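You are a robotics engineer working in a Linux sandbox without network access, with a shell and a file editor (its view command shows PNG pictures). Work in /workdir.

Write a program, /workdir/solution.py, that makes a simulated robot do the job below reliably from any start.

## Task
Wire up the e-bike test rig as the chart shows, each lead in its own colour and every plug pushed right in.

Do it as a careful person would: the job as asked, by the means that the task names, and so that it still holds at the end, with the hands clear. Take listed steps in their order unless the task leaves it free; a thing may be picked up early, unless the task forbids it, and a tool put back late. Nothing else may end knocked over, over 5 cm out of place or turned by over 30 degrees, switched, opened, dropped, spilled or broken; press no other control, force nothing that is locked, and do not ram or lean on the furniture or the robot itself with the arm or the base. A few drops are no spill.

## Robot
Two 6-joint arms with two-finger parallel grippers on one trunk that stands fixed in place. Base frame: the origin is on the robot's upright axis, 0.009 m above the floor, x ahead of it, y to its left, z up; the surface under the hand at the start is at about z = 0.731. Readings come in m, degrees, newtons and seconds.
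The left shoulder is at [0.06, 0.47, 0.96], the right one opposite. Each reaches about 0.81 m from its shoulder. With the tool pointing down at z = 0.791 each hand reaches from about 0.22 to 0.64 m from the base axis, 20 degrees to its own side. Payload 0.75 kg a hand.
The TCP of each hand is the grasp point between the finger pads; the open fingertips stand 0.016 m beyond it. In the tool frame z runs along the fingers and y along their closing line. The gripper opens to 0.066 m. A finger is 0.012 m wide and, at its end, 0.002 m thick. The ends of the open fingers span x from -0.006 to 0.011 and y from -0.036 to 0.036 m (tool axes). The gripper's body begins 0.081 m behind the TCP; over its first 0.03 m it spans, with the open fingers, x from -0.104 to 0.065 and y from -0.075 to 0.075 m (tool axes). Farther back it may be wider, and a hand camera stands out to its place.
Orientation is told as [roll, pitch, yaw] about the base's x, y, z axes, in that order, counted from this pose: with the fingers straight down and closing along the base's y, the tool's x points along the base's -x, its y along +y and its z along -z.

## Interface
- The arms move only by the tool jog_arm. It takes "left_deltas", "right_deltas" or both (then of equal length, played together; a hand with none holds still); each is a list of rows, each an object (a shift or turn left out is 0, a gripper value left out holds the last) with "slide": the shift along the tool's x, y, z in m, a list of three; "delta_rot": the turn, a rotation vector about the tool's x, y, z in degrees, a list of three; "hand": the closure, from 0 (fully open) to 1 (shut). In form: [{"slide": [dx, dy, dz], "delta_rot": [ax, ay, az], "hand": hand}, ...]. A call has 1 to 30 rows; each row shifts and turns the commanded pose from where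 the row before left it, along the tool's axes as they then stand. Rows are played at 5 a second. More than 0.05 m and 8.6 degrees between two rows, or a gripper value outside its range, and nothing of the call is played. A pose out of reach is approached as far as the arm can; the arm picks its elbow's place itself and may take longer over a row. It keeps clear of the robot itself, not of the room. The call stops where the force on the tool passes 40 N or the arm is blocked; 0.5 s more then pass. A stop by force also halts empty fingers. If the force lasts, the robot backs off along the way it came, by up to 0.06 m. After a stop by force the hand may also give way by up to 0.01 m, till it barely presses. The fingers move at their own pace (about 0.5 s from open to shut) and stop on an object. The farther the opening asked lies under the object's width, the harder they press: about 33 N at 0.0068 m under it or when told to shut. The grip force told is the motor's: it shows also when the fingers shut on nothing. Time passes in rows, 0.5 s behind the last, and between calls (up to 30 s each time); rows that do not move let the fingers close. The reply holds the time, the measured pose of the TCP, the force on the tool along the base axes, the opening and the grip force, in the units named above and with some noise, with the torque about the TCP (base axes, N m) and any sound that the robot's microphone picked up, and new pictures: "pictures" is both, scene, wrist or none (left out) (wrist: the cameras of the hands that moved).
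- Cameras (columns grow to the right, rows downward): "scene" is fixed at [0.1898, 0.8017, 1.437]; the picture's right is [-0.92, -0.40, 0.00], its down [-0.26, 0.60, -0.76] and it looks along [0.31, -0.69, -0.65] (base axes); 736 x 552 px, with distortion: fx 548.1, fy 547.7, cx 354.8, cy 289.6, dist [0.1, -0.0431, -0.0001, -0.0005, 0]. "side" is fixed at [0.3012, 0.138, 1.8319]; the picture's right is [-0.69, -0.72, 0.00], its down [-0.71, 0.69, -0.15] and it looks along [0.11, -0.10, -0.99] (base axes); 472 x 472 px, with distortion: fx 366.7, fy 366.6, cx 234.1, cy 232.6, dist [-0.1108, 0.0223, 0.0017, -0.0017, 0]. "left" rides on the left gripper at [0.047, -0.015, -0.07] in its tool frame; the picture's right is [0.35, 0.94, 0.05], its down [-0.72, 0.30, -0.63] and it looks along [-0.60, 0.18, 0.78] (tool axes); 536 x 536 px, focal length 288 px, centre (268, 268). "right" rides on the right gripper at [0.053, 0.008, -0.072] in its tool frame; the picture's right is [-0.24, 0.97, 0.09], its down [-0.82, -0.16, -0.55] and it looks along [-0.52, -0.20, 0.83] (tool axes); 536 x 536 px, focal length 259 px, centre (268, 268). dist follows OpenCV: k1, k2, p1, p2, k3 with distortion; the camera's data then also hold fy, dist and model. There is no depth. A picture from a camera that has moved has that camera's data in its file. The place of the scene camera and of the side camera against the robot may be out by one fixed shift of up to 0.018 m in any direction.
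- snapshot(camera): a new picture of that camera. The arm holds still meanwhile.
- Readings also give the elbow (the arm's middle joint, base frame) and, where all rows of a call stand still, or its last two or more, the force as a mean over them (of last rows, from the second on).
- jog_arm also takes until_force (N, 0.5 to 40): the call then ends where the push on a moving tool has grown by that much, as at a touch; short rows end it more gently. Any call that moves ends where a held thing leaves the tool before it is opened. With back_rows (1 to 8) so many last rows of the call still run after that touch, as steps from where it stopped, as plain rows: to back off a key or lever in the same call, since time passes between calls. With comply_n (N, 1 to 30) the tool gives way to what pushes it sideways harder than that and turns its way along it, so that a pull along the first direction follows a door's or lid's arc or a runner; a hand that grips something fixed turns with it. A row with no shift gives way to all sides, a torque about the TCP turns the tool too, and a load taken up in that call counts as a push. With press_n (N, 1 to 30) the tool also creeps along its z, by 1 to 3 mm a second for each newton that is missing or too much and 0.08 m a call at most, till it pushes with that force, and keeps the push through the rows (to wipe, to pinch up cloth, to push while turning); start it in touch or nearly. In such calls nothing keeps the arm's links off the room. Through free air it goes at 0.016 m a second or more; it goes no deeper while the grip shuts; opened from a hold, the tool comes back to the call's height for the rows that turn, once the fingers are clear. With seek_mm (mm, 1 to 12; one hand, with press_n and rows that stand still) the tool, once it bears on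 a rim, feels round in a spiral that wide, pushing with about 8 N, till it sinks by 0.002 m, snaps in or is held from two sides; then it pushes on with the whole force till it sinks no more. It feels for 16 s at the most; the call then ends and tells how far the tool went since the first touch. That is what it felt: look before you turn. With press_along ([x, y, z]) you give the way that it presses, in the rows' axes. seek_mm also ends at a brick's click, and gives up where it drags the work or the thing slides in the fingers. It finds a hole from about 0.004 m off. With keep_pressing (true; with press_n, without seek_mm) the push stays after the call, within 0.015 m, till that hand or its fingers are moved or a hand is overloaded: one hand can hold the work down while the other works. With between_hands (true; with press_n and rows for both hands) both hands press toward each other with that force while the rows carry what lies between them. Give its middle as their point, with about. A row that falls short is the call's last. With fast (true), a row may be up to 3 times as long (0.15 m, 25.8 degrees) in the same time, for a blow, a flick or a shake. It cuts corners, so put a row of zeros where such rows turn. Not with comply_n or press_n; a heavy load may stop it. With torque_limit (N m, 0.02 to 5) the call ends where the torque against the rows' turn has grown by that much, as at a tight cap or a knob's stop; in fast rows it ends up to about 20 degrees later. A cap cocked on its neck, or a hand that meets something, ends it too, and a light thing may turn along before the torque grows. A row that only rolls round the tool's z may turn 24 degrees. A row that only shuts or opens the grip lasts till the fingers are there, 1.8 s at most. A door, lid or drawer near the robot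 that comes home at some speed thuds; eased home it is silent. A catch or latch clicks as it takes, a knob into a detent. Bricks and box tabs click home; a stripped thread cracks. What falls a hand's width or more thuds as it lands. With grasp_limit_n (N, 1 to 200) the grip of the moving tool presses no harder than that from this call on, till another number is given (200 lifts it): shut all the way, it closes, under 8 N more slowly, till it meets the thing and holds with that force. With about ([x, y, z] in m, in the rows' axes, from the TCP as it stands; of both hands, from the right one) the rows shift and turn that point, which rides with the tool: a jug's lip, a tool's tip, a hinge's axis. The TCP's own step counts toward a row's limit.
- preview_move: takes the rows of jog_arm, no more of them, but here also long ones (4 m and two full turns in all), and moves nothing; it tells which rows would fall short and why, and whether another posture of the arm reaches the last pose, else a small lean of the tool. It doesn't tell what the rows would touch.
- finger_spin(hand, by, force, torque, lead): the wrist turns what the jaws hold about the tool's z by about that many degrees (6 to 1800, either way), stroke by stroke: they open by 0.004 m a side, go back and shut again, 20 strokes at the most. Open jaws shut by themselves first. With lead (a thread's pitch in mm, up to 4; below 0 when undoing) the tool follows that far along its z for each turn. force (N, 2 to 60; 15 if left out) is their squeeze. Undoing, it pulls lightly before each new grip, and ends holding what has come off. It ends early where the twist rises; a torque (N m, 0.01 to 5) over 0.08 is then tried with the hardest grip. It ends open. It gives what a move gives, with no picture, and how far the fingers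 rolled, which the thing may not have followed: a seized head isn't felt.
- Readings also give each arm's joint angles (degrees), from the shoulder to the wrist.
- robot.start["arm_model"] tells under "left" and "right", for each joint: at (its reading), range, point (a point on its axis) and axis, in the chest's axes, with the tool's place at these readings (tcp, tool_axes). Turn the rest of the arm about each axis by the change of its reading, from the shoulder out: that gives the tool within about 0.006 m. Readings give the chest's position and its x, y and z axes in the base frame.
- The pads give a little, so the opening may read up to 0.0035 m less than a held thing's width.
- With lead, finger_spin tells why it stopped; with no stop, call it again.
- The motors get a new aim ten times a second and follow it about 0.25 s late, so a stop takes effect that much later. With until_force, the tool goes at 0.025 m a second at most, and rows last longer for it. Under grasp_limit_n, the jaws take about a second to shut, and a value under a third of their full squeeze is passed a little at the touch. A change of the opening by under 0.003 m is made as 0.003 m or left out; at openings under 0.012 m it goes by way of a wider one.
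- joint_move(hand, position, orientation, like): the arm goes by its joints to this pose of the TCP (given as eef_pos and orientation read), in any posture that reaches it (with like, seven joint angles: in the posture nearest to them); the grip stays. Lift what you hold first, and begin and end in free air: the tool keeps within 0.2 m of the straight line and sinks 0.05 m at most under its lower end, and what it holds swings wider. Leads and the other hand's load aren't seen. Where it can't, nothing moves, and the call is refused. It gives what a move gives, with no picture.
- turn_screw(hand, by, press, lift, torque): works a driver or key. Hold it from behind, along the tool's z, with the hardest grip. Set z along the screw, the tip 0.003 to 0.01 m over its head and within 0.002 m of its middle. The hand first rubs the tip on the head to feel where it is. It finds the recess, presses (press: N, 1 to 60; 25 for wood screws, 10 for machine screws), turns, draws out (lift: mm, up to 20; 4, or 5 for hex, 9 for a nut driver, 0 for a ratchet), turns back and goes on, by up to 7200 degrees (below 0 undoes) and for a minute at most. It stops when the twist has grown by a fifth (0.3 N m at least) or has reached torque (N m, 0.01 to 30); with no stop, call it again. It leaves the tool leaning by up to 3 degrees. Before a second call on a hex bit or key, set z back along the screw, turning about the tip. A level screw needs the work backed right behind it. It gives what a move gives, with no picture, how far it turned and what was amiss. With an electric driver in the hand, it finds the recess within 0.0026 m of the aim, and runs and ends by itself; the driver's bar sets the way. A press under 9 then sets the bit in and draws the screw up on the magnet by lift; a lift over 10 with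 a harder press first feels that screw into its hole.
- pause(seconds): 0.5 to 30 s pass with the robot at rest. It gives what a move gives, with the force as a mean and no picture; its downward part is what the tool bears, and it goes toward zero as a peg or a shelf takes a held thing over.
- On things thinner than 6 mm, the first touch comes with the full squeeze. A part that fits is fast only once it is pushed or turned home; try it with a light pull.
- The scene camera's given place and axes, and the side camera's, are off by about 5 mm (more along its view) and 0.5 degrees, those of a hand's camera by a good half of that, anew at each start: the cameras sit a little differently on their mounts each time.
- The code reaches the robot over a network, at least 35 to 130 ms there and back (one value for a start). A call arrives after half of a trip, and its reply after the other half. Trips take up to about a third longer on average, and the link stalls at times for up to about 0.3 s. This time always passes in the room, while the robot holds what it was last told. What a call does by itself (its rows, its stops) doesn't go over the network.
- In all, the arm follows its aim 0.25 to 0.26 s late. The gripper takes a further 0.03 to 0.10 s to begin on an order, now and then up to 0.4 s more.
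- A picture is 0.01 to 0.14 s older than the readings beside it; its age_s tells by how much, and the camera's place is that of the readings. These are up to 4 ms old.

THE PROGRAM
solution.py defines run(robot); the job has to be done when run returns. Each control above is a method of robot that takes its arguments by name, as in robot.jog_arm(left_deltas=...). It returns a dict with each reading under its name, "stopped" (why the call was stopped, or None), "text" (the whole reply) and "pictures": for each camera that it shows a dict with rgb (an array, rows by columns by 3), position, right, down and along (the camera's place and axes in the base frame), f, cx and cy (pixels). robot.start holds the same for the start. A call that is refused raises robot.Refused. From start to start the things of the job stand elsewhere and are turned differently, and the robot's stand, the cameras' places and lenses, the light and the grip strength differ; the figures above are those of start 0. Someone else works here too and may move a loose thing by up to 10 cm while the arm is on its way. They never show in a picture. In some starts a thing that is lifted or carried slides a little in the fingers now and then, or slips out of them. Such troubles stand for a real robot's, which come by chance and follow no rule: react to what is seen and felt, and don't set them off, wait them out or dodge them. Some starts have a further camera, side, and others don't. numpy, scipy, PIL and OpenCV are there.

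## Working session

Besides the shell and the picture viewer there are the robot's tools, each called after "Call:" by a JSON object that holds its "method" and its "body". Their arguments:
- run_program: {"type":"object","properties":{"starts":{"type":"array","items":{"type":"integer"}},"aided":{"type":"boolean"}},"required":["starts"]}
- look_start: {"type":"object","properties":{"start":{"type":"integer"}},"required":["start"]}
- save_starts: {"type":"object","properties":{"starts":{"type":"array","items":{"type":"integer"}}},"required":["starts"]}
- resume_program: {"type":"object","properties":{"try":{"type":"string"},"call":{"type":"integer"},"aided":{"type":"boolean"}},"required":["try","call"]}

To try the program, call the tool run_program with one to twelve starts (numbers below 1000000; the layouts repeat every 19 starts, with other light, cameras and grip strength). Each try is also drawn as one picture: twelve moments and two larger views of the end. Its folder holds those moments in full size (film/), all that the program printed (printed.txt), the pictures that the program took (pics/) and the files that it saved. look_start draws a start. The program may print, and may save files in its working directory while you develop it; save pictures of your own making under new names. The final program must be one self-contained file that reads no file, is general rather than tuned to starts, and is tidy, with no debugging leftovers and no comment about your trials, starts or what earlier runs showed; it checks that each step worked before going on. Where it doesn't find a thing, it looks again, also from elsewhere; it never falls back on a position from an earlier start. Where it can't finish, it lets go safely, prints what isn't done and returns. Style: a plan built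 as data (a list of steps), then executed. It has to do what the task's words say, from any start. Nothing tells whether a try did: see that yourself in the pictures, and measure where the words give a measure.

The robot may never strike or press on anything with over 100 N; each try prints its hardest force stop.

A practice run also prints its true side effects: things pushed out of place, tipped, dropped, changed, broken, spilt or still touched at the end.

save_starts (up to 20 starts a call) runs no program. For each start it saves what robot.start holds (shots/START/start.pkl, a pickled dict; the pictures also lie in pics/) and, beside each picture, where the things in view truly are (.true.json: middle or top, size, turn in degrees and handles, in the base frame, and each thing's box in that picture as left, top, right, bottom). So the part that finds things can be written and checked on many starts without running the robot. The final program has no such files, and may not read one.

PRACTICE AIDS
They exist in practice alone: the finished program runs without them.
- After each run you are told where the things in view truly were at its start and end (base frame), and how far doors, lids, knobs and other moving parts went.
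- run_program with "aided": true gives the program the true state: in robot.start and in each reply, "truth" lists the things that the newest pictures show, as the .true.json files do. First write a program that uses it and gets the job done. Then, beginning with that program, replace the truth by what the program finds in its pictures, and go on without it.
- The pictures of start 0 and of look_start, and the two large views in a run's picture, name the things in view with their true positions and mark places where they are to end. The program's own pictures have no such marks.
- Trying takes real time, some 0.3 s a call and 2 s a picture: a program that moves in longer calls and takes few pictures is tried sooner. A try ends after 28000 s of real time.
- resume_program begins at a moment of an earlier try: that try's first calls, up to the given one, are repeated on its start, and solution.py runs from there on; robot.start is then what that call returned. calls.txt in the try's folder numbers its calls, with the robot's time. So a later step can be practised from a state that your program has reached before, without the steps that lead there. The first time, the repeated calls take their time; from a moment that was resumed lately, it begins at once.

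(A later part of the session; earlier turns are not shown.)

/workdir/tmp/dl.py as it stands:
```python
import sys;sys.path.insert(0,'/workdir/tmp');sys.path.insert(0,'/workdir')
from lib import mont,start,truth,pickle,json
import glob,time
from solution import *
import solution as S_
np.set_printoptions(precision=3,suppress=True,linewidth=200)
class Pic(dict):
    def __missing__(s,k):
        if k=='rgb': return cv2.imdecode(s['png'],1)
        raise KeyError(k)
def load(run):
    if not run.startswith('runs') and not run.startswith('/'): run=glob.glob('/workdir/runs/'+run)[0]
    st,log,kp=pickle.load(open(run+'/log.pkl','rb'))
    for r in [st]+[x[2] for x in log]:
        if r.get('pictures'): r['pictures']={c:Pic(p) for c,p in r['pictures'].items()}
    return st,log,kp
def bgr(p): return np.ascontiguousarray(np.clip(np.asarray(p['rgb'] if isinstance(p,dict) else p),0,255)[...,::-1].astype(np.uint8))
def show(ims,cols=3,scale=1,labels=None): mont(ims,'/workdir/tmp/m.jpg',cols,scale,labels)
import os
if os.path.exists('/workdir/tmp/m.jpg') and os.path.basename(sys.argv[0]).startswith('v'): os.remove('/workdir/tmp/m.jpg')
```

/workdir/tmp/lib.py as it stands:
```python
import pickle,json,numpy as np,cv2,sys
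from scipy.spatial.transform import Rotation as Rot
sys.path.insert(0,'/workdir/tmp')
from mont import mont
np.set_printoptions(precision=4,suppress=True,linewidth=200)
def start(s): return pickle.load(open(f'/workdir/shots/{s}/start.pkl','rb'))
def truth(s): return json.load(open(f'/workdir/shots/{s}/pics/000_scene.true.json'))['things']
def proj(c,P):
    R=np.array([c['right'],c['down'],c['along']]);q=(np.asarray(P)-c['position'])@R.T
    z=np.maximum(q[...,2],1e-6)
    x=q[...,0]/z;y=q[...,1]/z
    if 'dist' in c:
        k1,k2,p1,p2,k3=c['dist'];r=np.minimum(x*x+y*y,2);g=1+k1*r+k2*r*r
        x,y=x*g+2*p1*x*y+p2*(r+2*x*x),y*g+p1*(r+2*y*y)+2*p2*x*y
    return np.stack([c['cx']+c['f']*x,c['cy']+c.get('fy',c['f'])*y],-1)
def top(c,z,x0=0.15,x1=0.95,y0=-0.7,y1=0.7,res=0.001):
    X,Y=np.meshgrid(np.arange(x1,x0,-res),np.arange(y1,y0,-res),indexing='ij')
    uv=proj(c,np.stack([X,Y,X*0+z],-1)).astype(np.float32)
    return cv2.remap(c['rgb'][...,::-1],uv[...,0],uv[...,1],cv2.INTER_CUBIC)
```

```bash
cd /workdir && cat src/80_insert.py src/90_plan.py tmp/dev_head.py tmp/full.py tmp/dev_tail.py tmp/ed.py tmp/tr.sh tmp/st.py
```

```text
# ----------------------------------------------------------------- plugging in

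MOUTH_DEPTH = 0.0008  # from here on the socket holds the pin's tip from the sides
TAPER_DEPTH = 0.0017  # a pin that stops short of this has missed the socket
STAYING_DEPTH = 0.005  # from here on a plug stays in the socket by itself
HOME_DEPTH = PIN_LENGTH - 0.0007
PUSH_STEP, FORCE_STEP, FORCE_LIMIT = 0.0012, 1.5, 33


def socket_pose(held, y, depth, roll, rise=0.0):
    """The hand's pose that puts the held plug's pin this deep into the socket at y."""
    return laying_pose(held, plugged(held.colour, y, depth), roll).shifted(rise * Z)


def entry(cell, step, arm, held, q=None):
    """The best posture, and the hand's roll, for bringing the held plug from posture q to its socket."""
    best = Choice()
    for roll in sorted(np.arange(-49, 50, 7) * DEG, key=abs):
        home, rolled = socket_pose(held, step.y, PIN_LENGTH, roll), (roll / (12 * DEG)) ** 2
        if rolled >= best.cost:
            break
        for strain, first, _ in arm.postures(home, socket_pose(held, step.y, -0.04, roll, CARRY_Z)):
            if clearance(home, Grip().opening, cell.filled.keys() - {step.y}) > 0.001:
                twist = 0 if q is None else twisting(step, q, held.moved(arm.tool_at(q)).heading, first, 0)
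                best = cheapest([best, Choice(strain + rolled + twist, first, roll)])
    return best


def push(cell, arm, plug, y, roll, rise=0.0):
    """Push the held plug, last seen as given, straight on into the socket. Returns whether it snapped.

    The arm is soft and the plug pivots easily in the fingers. So the hand goes in short steps, is
    steered back onto the socket's axis after each, and pushes harder only while the plug sticks.
    """
    held = plug.moved(arm.tool.inv())
    lead, force, aim = arm.command.minus(arm.reading), 0.0, plug.tip[0]
    deepest, idle, since_snap = aim, 0, 0
    for _ in range(60):
        plug = held.moved(arm.tool)
        depth = plug.tip[0]
        deepest, idle = (depth, 0) if depth > deepest + 0.0005 else (deepest, idle + 1)
        missed = depth < TAPER_DEPTH and (force > 5 or idle > 9)
        trace("push", force, plug.tip * 1e3 - y * 1e3 * Y, arm.rig.R.T @ arm.force, lead[:3] * 1e3)
        if missed or depth > PIN_LENGTH + 0.001 or since_snap > 2 or -arm.force @ arm.rig.R[:, 0] > FORCE_LIMIT:
            break
        height = rise * np.interp(depth, (0.003, 0.006), (1, 0.4))
        off_axis, stride = (plug.middle - (0, y, height)) * (0, 1, 1), PUSH_STEP
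        if depth < MOUTH_DEPTH:
            lead[:3] += 0.5 * arm.rig.R @ (max(aim - depth, 0) * X - off_axis)
            stride *= 0.4 if np.linalg.norm(off_axis) > 0.0008 - 0.2 * depth else 1
        else:
            lead[:3] -= 0.5 * arm.rig.R @ (off_axis - off_axis.clip(-0.0005, 0.0005))
            force += FORCE_STEP * (aim - depth > 0.0005)
        aim = min(aim + 0.0005, depth) + stride
        target = arm.linkage.forward(arm.joints_for(socket_pose(held, y, aim, roll, height), arm.q))[0]
        reply = cell.play(arm, arm.rows([target.plus(lead + arm.give(held.tip, force * X))], 0.15))
        since_snap += since_snap > 0 or "snap" in str(reply.get("heard"))
    return since_snap > 0


def depth_seen(view, step):
    """How deep a plug of the step's colour is in its socket; zero if the view shows none there."""
    plug = clearest(fit_plug(view, plugged(step.colour, step.y, depth), (0.004, 0.001, 0.0007, 0.03, 0.02), 0.003)
                    for depth in (PIN_LENGTH, STAYING_DEPTH))
    trace("seen", step.colour, step.y, plug.share, plug.tip * 1e3 - step.y * 1e3 * Y, plug.axis[1:] / DEG)
    keep("plug", tuple(plug))
    return max(plug.tip[0], 0) if plug.share > 0.5 and abs(plug.tip[1] - step.y) < 0.003 else 0


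def leave(cell, step, arm):
    """Leave the held plug in the socket, draw the hand back and see that the plug is right in."""
    cell.filled[step.y] = step.colour
    let_go(cell, arm)
    view = cell.move(arm, arm.tool.shifted(0.045 * Z - 0.025 * X), pace=0.3, look=True)
    if depth_seen(view, step) < HOME_DEPTH:
        raise Setback("the plug is not right in")


def plug_in(cell, step, arm):
    """Take the held plug to its socket, push it in and leave it there. After a miss, aim higher or lower."""
    choice = entry(cell, step, arm, arm.held, arm.q)
    see_held(arm, cell.travel(arm, choice, pace=0.7, look=True), trust=0.6)
    y, roll = step.y, choice.what
    trace("entry", choice.cost, roll / DEG, choice.q / DEG)
    for rise in (0.0003, 0.0025, -0.002, 0.0045):
        cell.move(arm, socket_pose(arm.held, y, -0.026, roll, rise + 0.006),
                  socket_pose(arm.held, y, -0.014, roll, rise + 0.003), pace=0.25)
        view = cell.move(arm, socket_pose(arm.held, y, -0.007, roll, rise + 0.001), pace=0.08, look=True)
        plug, snapped = see_held(arm, view, trust=0.3), False
        with suppress(Setback):
            snapped = push(cell, arm, plug, y, roll, rise)
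        if not snapped:
            plug = see_held(arm, cell.view(arm, cell.play(arm, [STILL], look=True), learn=False), trust=0.4)
        if snapped or plug.tip[0] > STAYING_DEPTH:
            return leave(cell, step, arm)
        ease_off(cell, arm)
        cell.move(arm, arm.tool.shifted(-0.02 * X), pace=0.15)
    raise Setback("the plug did not go into the socket")


def press_home(cell, step):
    """Look closely at a plug that was left in its socket; if need be, take hold of it and push it home."""
    holds = [in_hand(plugged(step.colour, step.y), Grip(tilt * DEG, along=-0.006)) for tilt in (25, 35)]
    choice, arm, held = min(((entry(cell, step, arm, held), arm, held) for arm, held in product(cell.arms, holds)),
                            key=lambda way: way[0].cost)
    y, roll = step.y, choice.what
    depth = depth_seen(cell.travel(arm, choice, opening=Grip().opening, look=True), step)
    if not depth:
        del cell.filled[y]
        cell.hints[step.colour] = y
        raise Setback("the plug has come out of the socket")
    if depth < HOME_DEPTH:
        cell.move(arm, socket_pose(held, y, depth - 0.012, roll, 0.012), pace=0.25)
        cell.move(arm, socket_pose(held, y, depth, roll), pace=0.08)
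        arm.held = held
        with suppress(Setback):
            view = cell.view(arm, cell.play(arm, [{"hand": 1}, STILL], look=True), learn=False)
            plug = plugged(step.colour, y, see_held(arm, view).tip[0])
            push(cell, arm, plug, y, roll)
        leave(cell, step, arm)


# -------------------------------------------------------------------- the plan

# One plug to put in. The lead's other end goes to other_y. The plug may be turned by up to
# half a turn either way from the heading called bearing without putting a loop into its lead.
Step = namedtuple("Step", "colour socket y other_y bearing")
Pick = namedtuple("Pick", "arm grip direct")  # if not direct, the plug is first laid down elsewhere
DETOUR_COST = 5
FIRM_GRIPS = [Grip(tilt * DEG, roll * DEG) for tilt, roll in product((25, 19, 31, 12, 37), (0, -9, 9))]
LEANS = [(tilt * DEG, roll * DEG) for tilt, roll in product((25, 12, 0, 35), (0, -10, 10, -20, 20, -28, 28))]
BODY_HOLDS = ((-0.003, 0.024), (-0.003, 0.02))
CORD_HOLDS = ((-0.04, 0.018), (-0.06, 0.02), (-0.09, 0.022), (-0.12, 0.022))


def lead_heading(plugs):
    return np.angle(sum(np.exp(1j * plug.heading) for plug in plugs))


def end_for(step, plugs):
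    """The lead's left-hand plug goes to the left one of its sockets, so that the lead does not kink."""
    left = direction(lead_heading(plugs) + np.pi / 2)
    return max(plugs, key=lambda plug: plug.middle @ left * (step.y - step.other_y))


def choose_pick(cell, step, plug, by_cord):
    """With which hand and how to take the plug for this step."""
    def picks(arm, grips, direct):
        target = straightened(cell, plug, grips[0])
        hold = 0.5 * crowding(cell, target, grips[0]) + 3 * (target is not plug) - 60 * grips[0].along
        for grip in grips:
            for strain, q, _ in descents(cell, arm, grip_pose(target, grip), target, grip.opening):
                yield Choice(hold + strain + lean(grip) + DETOUR_COST * (not direct), q, Pick(arm, grip, direct))

    def with_rest(choice):
        arm, grip, direct = choice.what
        target = straightened(cell, plug, grip)
        held = in_hand(target, grip)
        rest = entry(cell, step, arm, held, choice.q) if direct else parking(cell, step, arm, held, choice.q, target)
        return choice._replace(cost=choice.cost + rest.cost)

    choices, best = [], Choice()
    for arm in cell.arms:
        choices += [] if by_cord else picks(arm, FIRM_GRIPS, True)
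        choices += [cheapest(picks(arm, [Grip(*leaning, *hold) for leaning in LEANS], False))
                    for hold in CORD_HOLDS + (() if by_cord else BODY_HOLDS)]
    for choice in sorted(choices, key=lambda choice: choice.cost):
        if choice.cost < best.cost:
            best = cheapest([best, with_rest(choice)])
    if best.cost == np.inf:
        raise Setback("no hand can take the plug where it lies")
    trace("pick", best.cost, best.what.arm.side, plug.middle * 1e3, plug.heading / DEG, np.array(best.what.grip[:3]) / (DEG, DEG, 1e-3), best.what.direct, best.q / DEG)
    return best


def fetch(cell, step, by_cord):
    """Pick up the plug for this step, after a close look at it. Returns how it was taken."""
    plugs = []
    for _ in range(3):
        plugs = plugs or find_plugs(cell, step.colour)
        expected = end_for(step, plugs)
        cell.hints[step.colour] = expected.middle[1]
        choice = choose_pick(cell, step, expected, by_cord)
        arm, grip, direct = choice.what
        view = cell.travel(arm, choice, opening=HOVER_OPENING, look=True)
        plugs = [plug for plug in loose_plugs(cell, view)
                 if plug.colour == step.colour and apart(plug.middle, expected.middle) < 0.03]
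        plug = min(plugs, key=lambda plug: apart(plug.middle, expected.middle), default=expected)
        if (plugs or by_cord) and apart(plug.middle, expected.middle) < 0.016 and apart(plug.axis, expected.axis) < 0.3:
            view = pick_up(cell, arm, plug, grip)
            if direct:
                see_held(arm, view)
            return choice.what
        plugs = plugs and [plug]
    raise Setback("the plug was not where it had been seen")


def connect(cell, step, by_cord):
    """Bring a plug to the step's socket, by way of the table if it lies badly or has to change hands."""
    if step.y in cell.filled:
        return press_home(cell, step)
    for _ in range(3):
        pick = fetch(cell, step, by_cord)
        if pick.direct:
            cell.hints[step.colour] = np.clip(cell.hints[step.colour], step.y - 1.5 * LEG, step.y + 1.5 * LEG)
            return plug_in(cell, step, pick.arm)
        put_down(cell, step, pick.arm)
        by_cord = False
    raise Setback("the plug could not be brought within reach of the socket")


def free_hands(cell, step):
    """After a setback, lay down what a hand still holds."""
    for arm in cell.arms:
        if arm.held and arm.width > 0.001 and arm.tool(arm.held.middle)[2] > LYING_Z + 0.015:
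            with suppress(Setback):
                ease_off(cell, arm)
                cell.move(arm, arm.tool.shifted(-np.clip(arm.tool.p[0] + 0.06, 0, 0.04) * X), pace=0.2)
                put_down(cell, step, arm)
        if arm.held:
            with suppress(Setback):
                let_go(cell, arm)


def carry_out(cell, step):
    """Try to do one step. A plug that keeps giving trouble is drawn into the open by its cord."""
    for by_cord in (False, False, True, False, False):
        try:
            trace("STEP", step)
            return connect(cell, step, by_cord)
        except Setback as setback:
            trace("SETBACK", setback)
            cell.troubles[step] = setback
            free_hands(cell, step)


def inspect(cell, plan):
    """Look along the sockets. Returns the steps whose plugs are not seen to be right in."""
    done = set()
    for step in sorted(plan, key=lambda step: step.y):
        if step not in done and step.y in cell.filled:
            with suppress(Setback):
                view = cell.look_at((-0.01, step.y, 0), 0.25 * X - Z, 0.19, (-40, -20, 0, 20, 40, 160, 180, 200))
                done.update(near for near in plan
                            if abs(near.y - step.y) < 0.09 and depth_seen(view, near) >= HOME_DEPTH)
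    return [step for step in plan if step not in done]


def make_plan(cell):
    """One step for each plug.

    Leads that lie nearest to the rig go first, so that none gets buried. Of each lead the plug
    on the rig's side goes first, so that the other one trails behind in the open.
    """
    find_rig(cell)
    ports = dict(zip(read_labels(cell), BLOCK_Y))
    chart = read_chart(cell)
    for arm in cell.arms:
        tune(cell, arm)
    plugs, leads = [], []
    for y in (-0.29, 0, 0.29):
        with suppress(Setback):
            plugs = distinct(plugs + look_at_table(cell, y))
    for number, colour, port in chart:
        ends = [plug for plug in plugs if plug.colour == colour][:2] or find_plugs(cell, colour)
        x, cell.hints[colour], _ = np.mean([plug.middle for plug in ends], axis=0)
        side = 1 if lead_heading(ends) > 0 else -1
        sockets = [(CONTROLLER_Y[NUMBERS.index(number)], f"controller {number}"), (ports[port], port)]
        (first_y, first), (second_y, second) = sorted(sockets)[::side]
        leads.append((-x, [Step(colour, first, first_y, second_y, 0),
                           Step(colour, second, second_y, first_y, side * 110 * DEG)]))
    return [step for _, steps in sorted(leads) for step in steps]


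def run(robot):
    cell = Cell(robot)
    try:
        plan = make_plan(cell)
    except Setback as setback:
        print(f"Nothing is wired: {setback}.")
        return
    undone = plan
    for _ in range(3):
        for step in undone:
            carry_out(cell, step)
        undone = inspect(cell, plan)
        if not undone:
            break
    for arm in cell.arms:
        with suppress(Setback):
            cell.rest(arm)
    for step in undone:
        print(f"Not done: {step.colour} lead to {step.socket} ({cell.troubles.get(step, 'not seen right in')}).")
    print(f"{len(plan) - len(undone)} of {len(plan)} plugs are right in.")

import pickle as _pickle, time as _time
MMDEG = np.array([1e3, 1e3, 1e3, 57.3, 57.3, 57.3])
_LOG = []
_TRACE = [None]
_T0 = _time.time()
def trace(*a):
    def f(x):
        if isinstance(x, np.ndarray): return '[' + ' '.join(f'{v:.2f}' for v in x.ravel()) + ']'
        if isinstance(x, float): return f'{x:.3f}'
        return str(x)
    print(f'#{len(_LOG)}', *map(f, a), file=_TRACE[0], flush=True)
def _strip(r):
    return {k: ({c: {a: b for a, b in p.items() if a != 'rgb'} | {'png': cv2.imencode('.png', p['rgb'], [cv2.IMWRITE_PNG_COMPRESSION, 1])[1]} for c, p in v.items()} if k == 'pictures' else v) for k, v in r.items()}
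_KEEP = {}
def keep(name, value):
    _KEEP[name, len(_LOG)] = value
class _Rec:
    def __init__(s, robot):
        s._r = robot; s.start = robot.start; s.Refused = robot.Refused
    def __getattr__(s, n):
        def call(**k):
            r = getattr(s._r, n)(**k)
            _LOG.append((n, k, _strip(r), _time.time() - _T0))
            ex = [l for l in r['text'].split('\n') if not l.startswith(('time', 'left_', 'right_', 'chest', 'left joints', 'right joints', 'taken', 'stops so far'))]
            if ex: trace('!!', r.get('time'), *ex)
            return r
        return call
def save_state(cell, **more):
    d = {a.side: dict(rig=(a.rig.p, a.rig.R), seat=(a.seat.p, a.seat.R), command=(a.command.p, a.command.R), zeros=a.zeros, sag=a.sag, spread=a.spread, way=a.way, astray=a.astray, slack=dict(a.slack.__dict__)) for a in cell.arms}
    keep('state', _pickle.dumps((d, (dict(cell.filled), dict(cell.hints)), {k: tuple(v) if isinstance(v, tuple) else v for k, v in more.items()})))
def load_state(robot, blob):
    d, filled, more = _pickle.loads(blob)
    robot.start = dict(robot.start); robot.start['pictures'] = {s: dict(position=[0, 0, 0], right=X, down=Y, along=Z) for s in ('left', 'right')}
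    cell = Cell(robot); cell.filled, cell.hints = filled
    for a in cell.arms:
        for k, v in d[a.side].items():
            if k == 'slack': a.slack.__dict__.update(v)
            else: setattr(a, k, Pose(*v) if isinstance(v, tuple) else v)
    cell.marks = controller_marks() + socket_marks() + [m for n, y in zip(PORT_NAMES, BLOCK_Y) for m in label_marks(n, y, 2)]
    return cell, more

_co=carry_out
def carry_out(cell,step,*a):
    save_state(cell);return _co(cell,step,*a)

_run = run
def run(robot):
    _TRACE[0] = open('trace.txt', 'w')
    try:
        _run(_Rec(robot))
    finally:
        _pickle.dump((_strip(robot.start), _LOG, _KEEP), open('log.pkl', 'wb'))
        print('real', round(_time.time() - _T0), 'cpu', round(_time.process_time()), 'pics', sum(len(x[2].get('pictures') or {}) for x in _LOG))
import os;os.chdir('/workdir')
def sub(f,*pairs):
    s=open(f).read()
    for a,b in zip(pairs[::2],pairs[1::2]):
        assert s.count(a)==1,(f,a,s.count(a));s=s.replace(a,b)
    open(f,'w').write(s)
def cut(f,a,b,new):
    s=open(f).read();i=s.index(a);j=s.index(b,i) if b else len(s);open(f,'w').write(s[:i]+new+s[j:])
#!/bin/bash
# tr.sh RUN from to [pattern]
awk -v a=${2:-0} -v b=${3:-99999} '{n=substr($1,2)+0; if(n>=a&&n<=b)print}' /workdir/runs/$1/trace.txt | grep -E "${4:-STEP|SETBACK|pick|park|seen}" | sed -E 's/([0-9])\.([0-9])[0-9]+/\1.\2/g; s/Step\(colour=//; s/, y=.*//; s/socket=//' | grep -v "heard: snap *$" | cut -c1-${5:-170} | head -${6:-50}
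from vh import *
S_._TRACE[0]=open('/dev/null','w')
class R:
    Refused=Exception
def cell_at(st,log,kp,i):
    k=max(k[1] for k in kp if k[0]=='state' and k[1]<=i)
    r=R();r.start=dict(st);r.start.update(log[i-1][2])
    cell=load_state(r,kp['state',k])[0]
    for j in range(max(1,i-25),i+1):
        if ('loose',j) in kp: loose_plugs(cell,fullview(cell,log,kp,j))
    return cell
def fullview(cell,log,kp,i):
    v=getview(log,kp,i);arm=cell.arms[('right',i) in kp];v.tool=v.pose@arm.seat.inv();return v
```

```bash
cd /workdir/tmp && ./tr.sh 020_start0 30 60 "STEP|SETBACK|pick|entry|held|push|seen|!!" 150 45; cat lg.py; cat vh.py
```

```text
#31 held 0.9 [0.9 -0.5 10.6] [49.5 -0.0 28.7] tip [-5.5 -185.0 5.1] [-0.2 0.9] w 11.1
#31 push 0.0 [-5.5 -0.1 5.2] [-6.1 5.7 2.0] [5.7 -4.3 13.5]
#32 push 0.0 [-4.6 -0.3 -2.1] [-6.5 6.8 2.1] [5.7 -4.3 11.3]
#33 push 0.0 [-3.7 -0.5 -0.7] [-5.5 5.5 1.9] [5.7 -4.2 12.5]
#34 push 0.0 [-2.5 -0.5 0.3] [-6.3 7.1 1.2] [5.7 -4.0 13.0]
#35 push 0.0 [-1.2 0.4 0.2] [-5.4 5.7 2.1] [5.7 -3.7 13.0]
#36 push 0.0 [-0.6 0.2 0.6] [-6.8 7.1 2.5] [5.7 -4.0 13.0]
#37 push 0.0 [0.0 -0.7 0.8] [-6.3 6.3 2.3] [6.0 -4.2 12.8]
#38 push 0.0 [0.8 -1.2 -0.1] [-6.4 6.5 2.2] [6.2 -3.9 12.5]
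#39 push 0.0 [0.8 -1.2 -0.2] [-7.0 7.4 1.9] [6.3 -3.6 12.5]
#40 push 1.5 [1.6 -0.8 -0.5] [-6.7 4.1 1.4] [6.3 -3.3 12.5]
#41 push 1.5 [1.8 -0.8 -0.5] [-7.3 5.4 1.4] [6.3 -3.2 12.7]
#42 push 3.0 [2.0 -0.9 -0.6] [-15.0 10.5 3.7] [6.3 -3.0 12.8]
#43 push 4.5 [2.1 -1.0 -0.8] [-18.0 12.3 5.4] [6.3 -2.8 13.0]
#44 push 6.0 [2.1 -1.3 -1.0] [-19.7 10.8 7.1] [6.3 -2.6 13.1]
#45 push 7.5 [2.3 -1.7 -1.7] [-27.1 15.6 7.1] [6.3 -2.2 13.4]
#46 push 9.0 [5.0 -1.1 -1.3] [-12.4 -1.7 -2.0] [6.3 -1.6 13.9]
#47 push 9.0 [6.5 -1.1 -1.7] [-24.3 11.0 3.0] [6.3 -1.2 14.3]
#48 push 9.0 [6.8 -1.2 -1.8] [-28.5 13.2 5.2] [6.3 -0.8 14.8]
#49 push 9.0 [7.0 -1.3 -1.8] [-29.5 15.2 6.1] [6.4 -0.4 15.3]
#50 push 10.5 [7.4 -1.9 -2.4] [-31.7 14.3 6.8] [6.4 0.0 15.8]
#51 !! 83.9 stopped in row 2 (left hand): the arm was blocked; the commanded pose is now the measured one
#52 held 0.8 [-0.4 -0.2 10.4] [50.5 1.1 26.9] tip [6.0 -187.1 -1.6] [0.2 0.5] w 11.1
#55 seen blue -0.1 0.9 [5.7 0.6 1.0] [4.5 -0.9]
#55 SETBACK the plug is not right in
#55 STEP 'blue', 'HORN'
#58 seen blue -0.1 0.8 [5.9 0.2 1.0] [4.7 0.1]
from dl import *
np.set_printoptions(precision=1)
st,log,kp=load(sys.argv[1])
for i in range(int(sys.argv[2]),int(sys.argv[3])+1):
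    n,k,r,_=log[i-1];s='left' if 'left_deltas' in k or k.get('hand')=='left' else 'right'
    print(i,n[:5],s[0],len(k.get(s+'_deltas',[])),np.round(np.array(r[s+'_eef_pos'])*1e3).astype(int),np.delete(r[s+'_joint angles'],2),'F',np.round(r[s+'_contact_force']).astype(int),'w',round(r[s+'_width']*1e3,1),(r['stopped'] or '')[11:50])
from dl import *
def draw(v,plug,size=480,half=.03,c=None):
    c=v.project(plug.middle+plug.axis*.006) if c is None else c;k=size/2/(half*v.f/v.local(plug.middle)[2])
    A=np.array([[k,0,size/2-k*c[0]],[0,k,size/2-k*c[1]]]);im=cv2.warpAffine(bgr(v.rgb),A,(size,size),flags=cv2.INTER_CUBIC)
    P,n=outline(v,plug)
    for u in v.project(np.r_[P,[plug.tip]]): cv2.circle(im,tuple(np.round((A@np.r_[u,1])*16).astype(int).tolist()),14,(255,255,0),-1,cv2.LINE_AA,4)
    return im
def getview(log,kp,i):
    h=[h for h in('left','right') if (h,i) in kp][0]
    return View(log[i-1][2]['pictures'][h],Pose(*kp[h,i]))
if __name__=='__main__':
    st,log,kp=load(sys.argv[1]);ids=[int(a) for a in sys.argv[4:]]
    show([draw(getview(log,kp,i),Plug(*kp['plug',i]),int(sys.argv[3])) for i in ids],int(sys.argv[2]),1,ids)
```

```bash
cd /workdir/tmp && ./tr.sh 020_start0 305 500 "STEP|SETBACK|pick|park|entry|grasp|held|seen|!!" 190 70
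```

```text
#305 seen purple -0.2 0.9 [10.2 -0.0 0.6] [-0.0 -0.3]
#305 STEP 'red', 'BRAKE'
#312 pick 3.8 left [-204.2 -212.5 -29.5] -121.2 [25.0 9.0 -3.0] True [-52.3 52.9 55.2 -28.0 58.5 -97.1]
#319 grasp 2.0 24.0 11.3
#320 held 0.8 [-6.3 -0.3 11.8] [49.6 0.8 28.6] tip [-206.1 -217.6 26.5] [-48.8 -5.4] w 11.3
#320 SETBACK the left arm cannot reach there
#323 park 4.8 [-100.0 -140.0 -28.5] -63.0 [-47.1 43.4 74.6 -18.4 35.1 -153.4]
#330 STEP 'red', 'BRAKE'
#332 pick 5.4 left [-97.0 -147.7 -29.1] -34.1 [25.0 0.0 -3.0] True [-54.2 45.8 68.8 7.9 43.1 154.2]
#339 grasp -3.0 20.0 11.3
#340 held 0.9 [0.9 -0.5 12.3] [45.6 0.0 34.5] tip [-91.4 -150.8 27.1] [-27.6 -12.1] w 11.3
#341 held 0.9 [0.5 -0.3 13.1] [46.3 -0.4 33.7] tip [-45.0 357.9 26.9] [0.7 0.5] w 11.1
#341 entry 2.6 14.0 [-6.6 22.2 125.1 102.6 15.5 77.3]
#343 held 0.9 [0.9 -0.6 12.3] [45.1 0.1 35.2] tip [-4.5 352.5 2.0] [0.4 -0.9] w 11.1
#375 seen red 0.3 0.9 [10.6 0.1 -0.2] [0.8 0.0]
#375 STEP 'red', 'controller 2'
#376 pick 3.6 left [-121.3 -20.2 -28.4] -78.4 [25.0 0.0 -3.0] True [-34.4 31.8 95.8 147.4 -37.4 65.9]
#382 grasp -0.5 20.0 11.3
#383 held 0.8 [-1.0 -0.2 10.8] [53.0 -0.1 21.5] tip [-116.6 -29.7 37.2] [-55.9 3.2] w 11.3
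#384 !! 513.4 left hand out of reach, approached as far as the arm can: row 11 (row 11: the arm can't take that pose from this posture; short by 0.0 m and 3.0 degrees) 
#384 SETBACK a move was cut short (out of reach)
#387 !! 521.5 stopped in row 12 (left hand): the held thing left the tool; the commanded pose is now the measured one
#389 STEP 'red', 'controller 2'
#392 pick 18.5 left [-14.9 153.8 -28.6] 75.3 [25.0 -20.0 -3.0] False [-37.0 42.1 78.2 33.8 57.5 44.1]
#398 grasp -3.0 20.0 11.1
#400 park 7.0 [-170.0 90.0 -28.5] -145.8 [-23.6 38.8 82.4 -24.4 75.8 -48.1]
#408 pick 10.0 left [-119.7 132.0 -29.3] 179.6 [12.0 0.0 -3.0] True [-25.4 43.6 70.1 -8.0 78.5 -22.4]
#414 grasp 2.0 24.0 11.1
#415 held 0.9 [1.5 -0.5 4.1] [44.2 -0.1 36.3] tip [-126.8 130.2 23.5] [0.7 -26.3] w 11.1
#417 held 0.9 [1.5 -0.5 4.6] [46.1 0.0 33.9] tip [-38.4 65.9 34.1] [0.4 3.1] w 11.1
#417 entry 2.8 0.0 [-42.4 35.2 100.4 -119.1 -26.0 -95.5]
#419 held 0.9 [1.7 -0.7 4.0] [44.3 0.3 36.2] tip [-4.5 63.4 0.7] [0.2 -1.7] w 11.3
#436 !! 608.9 stopped in row 1 (left hand): the force on the tool passed its limit at 40 N (the readings are from after the stop); the commanded pose is now the measured one
#437 held 0.9 [1.6 -0.6 4.4] [46.6 0.0 33.3] tip [4.5 60.0 0.5] [0.6 1.3] w 11.3
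#441 held 0.9 [1.5 -0.6 4.7] [47.2 0.1 32.4] tip [-0.9 55.4 15.5] [0.4 4.0] w 11.1
#451 held 0.9 [1.6 -0.7 4.4] [46.4 0.1 33.6] tip [-2.0 59.8 1.4] [-0.9 -0.2] w 11.1
#455 held 0.9 [1.4 -0.5 4.7] [47.9 0.0 31.3] tip [-1.0 55.4 10.9] [0.6 4.0] w 11.1
#470 held 0.9 [1.3 -0.5 4.7] [47.7 -0.0 31.7] tip [-3.1 59.6 -3.1] [-1.3 1.4] w 11.1
#474 held 0.9 [0.6 -0.5 5.5] [49.4 -0.1 29.0] tip [-4.0 58.5 13.1] [1.0 5.1] w 11.1
#486 held 0.9 [0.5 -0.5 5.5] [49.0 -0.0 29.6] tip [-4.4 60.8 2.1] [-0.2 0.9] w 11.1
#488 SETBACK the plug did not go into the socket
#492 !! 666.8 left hand out of reach, approached as far as the arm can: row 15 (row 15: the arm can't take that pose from this posture; short by 0.0 m and 5.0 degrees)
#494 STEP 'red', 'controller 2'
```

```bash
cd /workdir/tmp && ./tr.sh 020_start0 417 488 "push|slack|!!" 150 75; python3 lg.py 020_start0 434 442
```

```text
#417 slack left lead [-0.4 -0.2 -1.1 0.0 -0.0 -0.2] way -+---- miss [1.5 4.9 1.5 0.4 -0.0 0.5]
#418 slack left lead [-0.0 -0.2 -1.2 -0.5 0.2 0.6] way ++--++ miss [2.6 3.6 0.9 -0.0 -0.2 0.5]
#419 slack left lead [-0.1 -0.3 -1.0 0.0 0.2 0.0] way 0+--0+ miss [2.7 3.0 -0.2 -0.1 0.0 0.5]
#419 push 0.0 [-4.5 3.5 0.9] [-8.9 5.8 4.5] [5.5 -6.7 9.3]
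#420 push 0.0 [-3.6 3.9 -0.8] [-10.7 7.0 5.9] [5.5 -8.4 8.9]
#421 push 0.0 [-1.9 2.8 -0.9] [-12.8 8.8 6.6] [5.4 -10.2 9.3]
#422 push 0.0 [-0.9 2.3 -0.9] [-10.7 9.3 6.3] [5.4 -11.5 9.9]
#423 push 0.0 [-0.5 1.7 -0.6] [-11.3 9.4 5.8] [5.3 -12.5 10.4]
#424 push 0.0 [0.3 1.7 -0.7] [-12.7 10.1 6.8] [5.3 -13.2 10.8]
#425 push 0.0 [0.8 1.9 -0.6] [-13.9 9.3 5.7] [5.3 -14.0 11.2]
#426 push 0.0 [1.4 1.4 -1.2] [-15.3 10.3 8.1] [5.3 -14.5 11.2]
#427 push 1.5 [1.5 1.2 -1.2] [-16.9 10.9 6.8] [5.3 -14.7 11.6]
#428 push 3.0 [1.7 1.0 -1.1] [-18.2 10.2 6.7] [5.2 -14.8 12.0]
#429 push 4.5 [1.8 0.5 -0.9] [-19.3 9.3 8.3] [5.2 -14.8 12.4]
#430 push 6.0 [2.0 0.4 -0.8] [-21.5 10.6 6.7] [5.2 -14.8 12.6]
#431 push 7.5 [3.3 0.0 -0.5] [-25.5 10.0 8.5] [5.2 -14.8 12.8]
#432 push 7.5 [3.7 -0.2 -0.2] [-24.4 10.3 9.9] [5.2 -14.8 12.8]
#433 push 9.0 [4.2 -0.3 -0.3] [-27.4 10.5 9.6] [5.3 -14.7 12.8]
#434 push 10.5 [4.8 -0.5 -0.3] [-30.6 10.6 9.0] [5.3 -14.6 12.8]
#435 push 12.0 [5.1 -0.5 -0.4] [-32.9 10.8 9.1] [5.3 -14.4 12.8]
#436 !! 608.9 stopped in row 1 (left hand): the force on the tool passed its limit at 40 N (the readings are from after the stop); the commanded pose 
#439 slack left lead [-0.4 -1.1 0.2 -1.2 -0.3 1.7] way --+++- miss [4.1 -1.3 8.6 -0.9 -1.2 0.0]
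#440 slack left lead [0.1 0.5 -0.7 -1.1 -0.3 1.6] way 000-+0 miss [6.2 -4.1 11.4 -1.5 -1.4 0.2]
#441 slack left lead [0.3 0.3 -0.5 -0.9 -0.6 1.6] way ++---+ miss [5.5 -4.8 10.7 -1.5 -1.3 0.5]
#441 push 0.0 [-0.9 -4.2 14.9] [-4.5 2.8 1.4] [2.4 3.4 -1.4]
#442 push 0.0 [-1.1 -2.8 -0.3] [-4.3 1.8 2.4] [2.5 5.7 -7.2]
#443 push 0.0 [-1.0 -2.3 -1.2] [-2.6 -0.5 2.2] [2.9 7.1 -5.7]
#444 push 0.0 [-1.0 -2.0 -1.5] [-0.5 -2.4 0.7] [3.1 8.2 -3.8]
#445 push 0.0 [-1.4 -2.0 -1.9] [-0.1 -3.2 0.1] [3.4 9.1 -1.7]
#446 push 0.0 [-2.0 -1.5 -2.8] [1.3 -3.9 0.1] [3.9 10.0 0.4]
#447 push 0.0 [-1.5 -1.0 -1.1] [2.1 -5.3 -1.7] [4.5 10.6 3.0]
#448 push 0.0 [-1.1 -0.5 0.6] [2.1 -4.2 -2.5] [4.5 10.9 4.8]
#449 push 0.0 [-1.1 -0.4 0.6] [3.1 -4.6 -2.8] [4.5 11.1 5.6]
#450 push 0.0 [-1.5 0.1 0.8] [1.9 -4.3 -1.1] [4.8 11.1 6.4]
#453 slack left lead [-0.2 -1.4 0.7 -1.0 0.1 1.4] way --+++- miss [3.7 -4.3 6.4 -0.6 -1.1 0.0]
#454 slack left lead [0.3 0.3 -0.3 -0.3 -0.2 1.1] way 0000-0 miss [5.2 -3.2 9.7 -1.0 -1.0 0.9]
#455 slack left lead [0.2 0.4 -0.3 0.0 -0.2 0.5] way ++--++ miss [5.5 -5.0 10.7 -1.5 -1.0 0.4]
#455 push 0.0 [-0.9 -4.3 10.2] [-4.6 2.3 2.1] [2.2 2.4 -2.3]
#456 push 0.0 [-1.1 -3.5 -3.7] [-4.6 0.6 4.7] [2.3 4.7 -8.0]
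#457 push 0.0 [-0.8 -3.4 -3.8] [-3.5 0.1 3.4] [2.7 6.4 -7.1]
#458 push 0.0 [-0.7 -3.5 -3.7] [-3.3 -0.1 3.0] [2.8 8.0 -6.0]
#459 push 0.0 [-0.1 -3.3 -3.7] [-1.0 -2.1 2.0] [3.1 9.6 -5.0]
#460 push 0.0 [0.3 -3.0 -3.7] [0.1 -2.7 1.2] [3.1 11.2 -3.9]
#461 push 0.0 [-0.1 -2.3 -4.4] [0.4 -3.5 0.5] [3.2 12.5 -2.9]
#462 push 0.0 [-0.4 -2.3 -4.6] [3.5 -5.4 1.3] [3.7 13.4 -1.6]
#463 push 0.0 [-0.4 -2.2 -4.5] [2.7 -6.7 -0.1] [4.1 14.3 -0.2]
#464 push 0.0 [-1.6 -1.3 -5.0] [4.1 -6.7 -1.2] [4.4 15.2 1.1]
#465 push 0.0 [-2.4 -0.3 -4.0] [2.2 -5.8 -1.5] [5.3 15.6 2.7]
#466 push 0.0 [-2.4 -0.3 -3.9] [2.3 -5.7 -0.9] [5.9 15.4 3.7]
#467 push 0.0 [-2.5 -0.1 -3.8] [2.4 -5.6 -1.4] [6.1 15.3 4.7]
#468 push 0.0 [-2.7 0.0 -3.7] [0.1 -4.3 -1.0] [6.4 15.1 5.7]
#469 push 0.0 [-2.7 0.0 -3.7] [0.6 -3.1 -0.6] [6.8 14.7 6.5]
#472 slack left lead [-0.4 -1.2 0.2 -1.3 -0.1 2.1] way --+++- miss [2.0 -1.0 3.3 -0.6 -0.7 0.4]
#473 slack left lead [0.1 0.4 -0.6 -0.4 -0.5 1.1] way 00---+ miss [4.7 -1.5 7.9 -1.0 -0.8 0.8]
#474 slack left lead [0.3 0.4 -0.7 -0.8 -0.7 1.7] way ++---+ miss [2.7 -2.1 6.8 -1.0 -0.8 0.7]
#474 push 0.0 [-4.0 -1.2 12.7] [-3.4 2.4 1.3] [2.7 2.7 -1.5]
#475 push 0.0 [-3.1 -1.8 2.0] [-5.0 2.9 1.8] [2.7 3.5 -5.1]
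#476 push 0.0 [-3.3 -0.6 1.5] [-4.4 2.7 1.1] [2.8 4.3 -3.9]
#477 push 0.0 [-3.4 -0.4 1.7] [-3.7 1.3 0.9] [3.1 4.6 -2.5]
#478 push 0.0 [-3.3 -0.3 1.6] [-3.5 1.8 1.4] [3.4 4.7 -1.1]
#479 push 0.0 [-3.0 -0.2 1.5] [-1.1 0.7 0.3] [3.6 4.8 0.1]
#480 push 0.0 [-3.7 0.4 0.8] [-2.5 0.5 -0.1] [3.7 4.8 1.5]
#481 push 0.0 [-4.2 0.6 0.4] [-1.7 0.6 -1.3] [4.3 4.5 3.2]
#482 push 0.0 [-4.7 1.0 0.5] [-2.1 -0.7 -1.9] [4.7 4.1 5.1]
#483 push 0.0 [-4.6 1.1 0.8] [-1.2 -0.2 -0.9] [5.2 3.5 6.9]
#484 push 0.0 [-4.0 1.2 1.6] [-1.0 -0.0 -1.7] [5.4 2.8 8.4]
#485 push 0.0 [-4.0 1.4 1.8] [-1.2 -0.8 -3.0] [5.4 2.1 9.6]
#488 slack left lead [-0.3 -1.3 0.8 0.1 0.1 0.5] way --+++- miss [2.0 -2.7 1.9 -0.4 -0.3 0.3]
434 jog_a l 1 [545 167 766] [ 39.   44.7  87.9 128.8 -26.7  83.6] F [-30  12   9] w 11.3 
435 jog_a l 1 [546 167 766] [ 38.9  44.8  87.8 129.1 -26.6  83.3] F [-32  12   9] w 11.3 
436 jog_a l 1 [545 168 766] [ 38.9  44.8  87.6 129.7 -27.2  82.1] F [-5  4  8] w 11.3 row 1 (left hand): the force on the too
437 jog_a l 1 [545 168 766] [ 38.9  44.8  87.6 129.7 -27.2  82.1] F [-5  3  8] w 11.3 
438 jog_a l 1 [545 168 766] [ 39.   44.8  87.6 129.7 -27.3  82.2] F [-4  0  1] w 11.3 
439 jog_a l 5 [529 168 774] [ 40.3  41.7  92.6 124.  -26.2  89.7] F [ 4 -3 -3] w 11.1 
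440 jog_a l 4 [533 165 783] [ 39.8  40.7  92.7 124.7 -24.6  88.8] F [-4  2  2] w 11.1 
441 jog_a l 6 [539 164 780] [ 39.4  41.9  90.8 126.4 -24.8  86.8] F [-4  3  1] w 11.1 
442 jog_a l 3 [539 166 766] [ 39.   43.8  89.5 129.3 -25.   82.8] F [-4  2  2] w 11.1 
```

```bash
cd /workdir/tmp && python3 v.py 020_start0 3 0.7 417l 419l 437l 441l 451l 470l; cat v.py dl.py | head -40
```

```text
from dl import *
st,log,kp=load(sys.argv[1]);ims=[];lab=[]
for a in sys.argv[4:]:
    i=int(a[:-1]);h={'l':'left','r':'right','s':'scene'}[a[-1]]
    im=bgr(log[i-1][2]['pictures'][h]);ims.append(im);lab.append(a)
show(ims,int(sys.argv[2]),float(sys.argv[3]),lab)
import sys;sys.path.insert(0,'/workdir/tmp');sys.path.insert(0,'/workdir')
from lib import mont,start,truth,pickle,json
import glob,time
from solution import *
import solution as S_
np.set_printoptions(precision=3,suppress=True,linewidth=200)
class Pic(dict):
    def __missing__(s,k):
        if k=='rgb': return cv2.imdecode(s['png'],1)
        raise KeyError(k)
def load(run):
    if not run.startswith('runs') and not run.startswith('/'): run=glob.glob('/workdir/runs/'+run)[0]
    st,log,kp=pickle.load(open(run+'/log.pkl','rb'))
    for r in [st]+[x[2] for x in log]:
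        if r.get('pictures'): r['pictures']={c:Pic(p) for c,p in r['pictures'].items()}
    return st,log,kp
def bgr(p): return np.ascontiguousarray(np.clip(np.asarray(p['rgb'] if isinstance(p,dict) else p),0,255)[...,::-1].astype(np.uint8))
def show(ims,cols=3,scale=1,labels=None): mont(ims,'/workdir/tmp/m.jpg',cols,scale,labels)
import os
if os.path.exists('/workdir/tmp/m.jpg') and os.path.basename(sys.argv[0]).startswith('v'): os.remove('/workdir/tmp/m.jpg')
```

View /workdir/tmp/m.jpg

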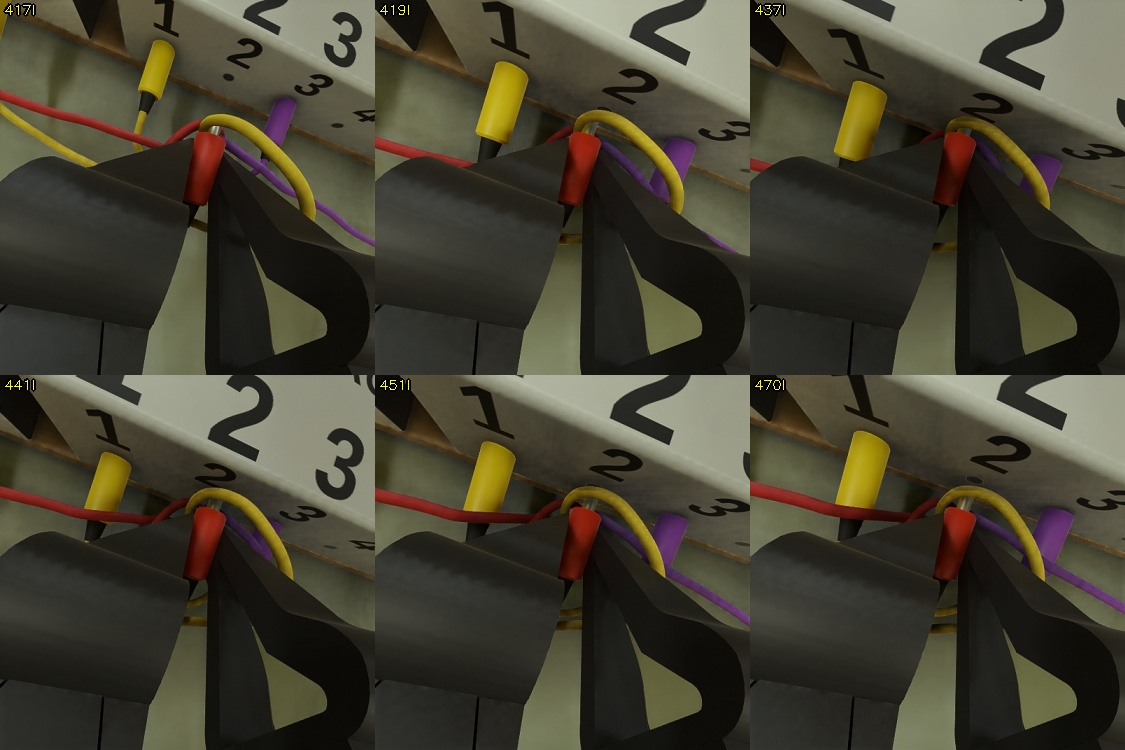

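```bash
cd /workdir/tmp && cat > t26.py <<'E'
from dl import *
for run in sorted(glob.glob('/workdir/runs/0[12]*')):
    try: st,log,kp=pickle.load(open(run+'/log.pkl','rb'))
    except Exception as e: continue
    for i,(n,k,r,*_) in enumerate(log):
        if n=='joint_move' and i>0:
            s=k['hand'];p=log[i-1][2]
            if r[s+'_width']<0.014:
                print(run[-12:],i+1,s,round(p[s+'_width']*1e3,1),p[s+'_finger_force'],round(r[s+'_width']*1e3,1),r[s+'_finger_force'],np.round((np.array(r[s+'_eef_pos'])-p[s+'_eef_pos'])*1e3),round(r['time']-p['time'],1))
E
python3 t26.py | head -20; ./tr.sh 020_start0 655 670 "STEP|SETBACK|pick|park|entry|grasp|held|seen|!!" 190 12; echo; ./tr.sh 020_start7 24 45 "STEP|SETBACK|pick|park|loose|grasp|!!" 220 16; echo;  ./tr.sh 020_start7 368 392 "STEP|SETBACK|pick|park|entry|grasp|held|seen|!!" 190 20
```

```text
/013_start13 42 right 11.3 33.1 11.3 33.4 [  55. -139.    0.] 1.8
/013_start13 93 right 11.3 32.7 11.3 32.8 [28. 37. -3.] 1.7
/013_start13 106 right 11.3 32.9 11.3 33.4 [16. 10. -0.] 1.7
/013_start13 119 right 11.3 33.4 11.3 32.9 [24. 20. -1.] 1.8
/013_start13 132 right 11.3 33.1 11.3 33.1 [29. 13. -1.] 1.7
#660 pick 9.9 left [-213.5 96.5 -28.3] 68.6 [25.0 0.0 -3.0] False [-55.5 31.6 96.2 19.3 69.0 45.5]
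#664 grasp -3.0 20.0 0.0
#664 SETBACK the fingers did not get the plug
#666 STEP 'orange', 'THROTTLE'
#668 pick 9.9 left [-207.0 93.7 -27.1] 66.6 [25.0 0.0 -3.0] False [-55.3 32.0 95.5 20.0 68.6 47.3]

#24 loose blue(-61,351,-33.8,60,-0,99%) green(-246,387,-35.1,82,0,97%) green(-197,380,-34.7,82,0,97%) orange(-141,108,-28.8,103,-0,96%) orange(-96,126,-29.0,107,-0,94%) blue(-103,375,-33.9,60,-0,94%)
#24 STEP 'yellow', 'controller 1'
#26 loose yellow(-37,3,-30.9,90,0,100%) yellow(-71,6,-28.5,86,0,99%) orange(-95,129,-32.8,107,0,96%) orange(-141,110,-32.9,102,-0,92%) green(-196,379,-30.7,83,-0,86%) blue(-105,373,-29.3,60,0,86%) blue(-63,350,-29.3,60,0
#26 pick 12.6 right [-36.8 2.7 -30.9] 89.6 [12.0 -10.0 -3.0] False [46.5 51.3 53.8 -1.9 57.0 133.3]
#27 loose yellow(-71,6,-28.7,86,0,100%) yellow(-38,3,-29.9,90,0,100%)
#32 grasp -3.0 20.0 11.1
#34 park 4.4 [-200.0 80.0 -28.5] 111.8 [59.6 51.6 52.4 6.5 66.9 123.1]
#43 loose orange(-141,109,-32.1,102,0,100%) orange(-96,128,-31.6,107,0,100%) yellow(-193,48,-31.0,95,0,100%) yellow(-81,13,-31.6,81,0,100%)
#43 pick 7.9 right [-80.9 13.1 -31.5] 81.4 [25.0 0.0 -3.0] False [45.8 42.7 72.7 16.9 43.8 130.9]
#45 loose yellow(-81,14,-30.9,81,-0,100%) yellow(-194,50,-32.4,95,0,90%)

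#368 pick 8.4 right [-110.5 -14.1 -29.9] 50.9 [31.0 -9.0 -3.0] True [57.2 30.4 98.3 -28.7 20.1 -157.4]
#375 grasp -8.0 20.0 11.4
#376 held 0.5 [7.9 -1.6 26.4] [55.4 2.2 14.4] tip [-91.7 -3.4 31.4] [44.5 16.9] w 11.4
#377 held 0.4 [12.0 -1.4 20.4] [56.2 -0.4 11.1] tip [-57.2 -31.4 38.2] [7.9 3.7] w 11.7
#377 SETBACK the plug does not lie right in the fingers
#380 !! 581.8 heard: thud stopped in row 4 (right hand): the held thing left the tool; the commanded pose is now the measured one
#382 STEP 'orange', 'controller 5'
#384 pick 1.7 right [-272.6 -45.9 -30.0] 91.7 [25.0 0.0 -3.0] True [57.5 18.1 117.2 -152.3 -32.2 -61.4]
#387 !! 592.4 right hand out of reach, approached as far as the arm can: row 1 (row 1: the arm would meet the robot's body; short by 0.0 m and 0.0 degrees)
#387 SETBACK a move was cut short (out of reach)
#387 STEP 'orange', 'controller 5'
#390 pick 18.6 right [-272.6 -45.7 -29.8] 91.8 [25.0 0.0 -40.0] False [51.4 16.0 120.7 32.6 30.0 100.9]
```

```bash
cd /workdir/tmp && ./tr.sh 020_start38 170 260 "STEP|SETBACK|pick|park|entry|grasp|held|seen|!!" 170 24; ./tr.sh 020_start38 181 203 "push" 170 24; python3 v.py 020_start38 3 0.7 $(./tr.sh 020_start38 175 260 held 10 | sed 's/ .*//; s/#//; s/$/l/' | head -6)
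```

```text
#170 seen yellow 0.1 0.9 [10.7 -0.0 -0.9] [0.1 0.7]
#170 STEP 'purple', 'controller 3'
#171 pick 2.2 left [-102.9 -183.8 -32.1] -77.5 [31.0 0.0 -3.0] True [-11.7 39.4 80.8 -39.2 54.3 -92.4]
#177 grasp 2.0 20.0 11.5
#178 held 0.7 [-1.6 -0.0 10.4] [52.5 0.1 22.8] tip [-105.0 -196.1 33.5] [-55.5 7.4] w 11.5
#179 held 0.9 [-4.0 2.1 17.8] [55.0 -1.8 15.9] tip [-38.7 19.5 26.3] [0.3 7.9] w 11.5
#179 entry 3.0 14.0 [-10.0 37.2 85.7 -156.5 -37.4 -24.0]
#181 held 0.9 [-2.7 0.8 13.1] [52.7 1.0 22.3] tip [-7.1 18.9 1.9] [-0.9 -6.9] w 11.5
#200 held 0.6 [-2.5 0.7 13.1] [53.0 0.5 21.5] tip [0.9 20.6 0.7] [1.0 -4.7] w 11.5
#204 held 0.8 [-2.3 0.6 12.6] [53.3 0.1 20.8] tip [-6.9 19.8 3.1] [0.6 -1.4] w 11.5
#216 held 0.7 [-3.3 1.0 13.5] [51.3 1.2 25.4] tip [0.5 19.7 -0.8] [0.3 -7.0] w 11.5
#220 held 0.8 [-2.3 0.7 12.6] [53.1 -0.3 21.3] tip [-7.5 19.5 0.4] [0.7 1.1] w 11.5
#250 held 0.5 [-3.0 1.3 15.8] [55.2 -1.6 14.9] tip [7.4 19.0 -1.5] [0.3 5.9] w 11.5
#253 seen purple 0.0 1.0 [6.9 -0.0 0.5] [1.1 -0.5]
#253 SETBACK the plug is not right in
#253 STEP 'purple', 'controller 3'
#254 seen purple 0.0 0.8 [7.0 0.1 1.0] [1.9 -0.2]
#257 held 0.9 [10.2 -0.1 10.2] [40.9 0.9 40.1] tip [5.6 19.8 -0.1] [0.2 -9.3] w 11.5
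#181 push 0.0 [-8.0 -1.0 0.8] [-6.7 0.3 1.0] [7.6 1.7 10.2]
#182 push 0.0 [-5.0 1.3 -1.0] [3.3 0.0 0.0] [7.6 1.9 9.5]
#183 push 0.0 [-5.1 1.2 -1.3] [1.0 -0.4 0.0] [7.6 1.2 10.1]
#184 push 0.0 [-5.0 1.7 -0.8] [-5.7 0.8 0.2] [7.6 0.5 10.9]
#185 push 0.0 [-4.8 0.5 -0.1] [-6.0 0.6 0.1] [7.7 -0.3 11.4]
#186 push 0.0 [-3.1 0.7 2.2] [-5.9 1.2 0.9] [7.8 -0.6 11.5]
#187 push 0.0 [-2.3 0.7 1.0] [-6.9 2.2 0.4] [7.8 -1.0 10.6]
#188 push 0.0 [-0.8 0.7 1.3] [-6.8 1.5 0.8] [7.7 -1.4 10.1]
#189 push 0.0 [-0.0 0.7 0.0] [-8.9 1.1 1.7] [7.7 -1.7 9.6]
#190 push 0.0 [0.0 0.5 -0.9] [-8.8 2.0 0.7] [7.7 -2.1 9.6]
#191 push 0.0 [-0.0 0.5 -0.9] [-10.1 0.8 1.3] [8.3 -2.4 10.1]
#192 push 0.0 [-0.0 0.5 -0.9] [-10.0 1.6 0.7] [8.5 -2.6 10.6]
#193 push 0.0 [-0.0 0.5 -0.9] [-10.4 1.2 0.3] [8.8 -2.8 11.1]
#194 push 0.0 [0.0 0.5 -1.0] [-10.6 1.5 -0.3] [9.0 -3.1 11.7]
#195 push 0.0 [0.0 0.5 -0.9] [-8.8 1.1 -0.4] [9.2 -3.3 12.2]
#196 push 0.0 [-0.0 0.4 -0.9] [-10.7 1.1 1.0] [9.4 -3.5 12.6]
#197 push 0.0 [-0.0 0.5 -0.9] [-10.9 2.0 0.2] [9.7 -3.6 13.0]
#198 push 0.0 [-0.0 0.5 -0.9] [-10.1 1.8 -1.0] [9.9 -3.8 13.5]
#199 push 0.0 [-0.0 0.5 -0.9] [-9.9 1.8 -0.7] [10.2 -4.0 13.9]
```

```bash
cd /workdir/tmp && python3 vh.py 020_start38 4 280 178 179 181 200 204 216 220 250; cp m.jpg m1.jpg; python3 v.py 020_start7 3 0.7 370r 376r 377r
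```

```text
(no output)
```

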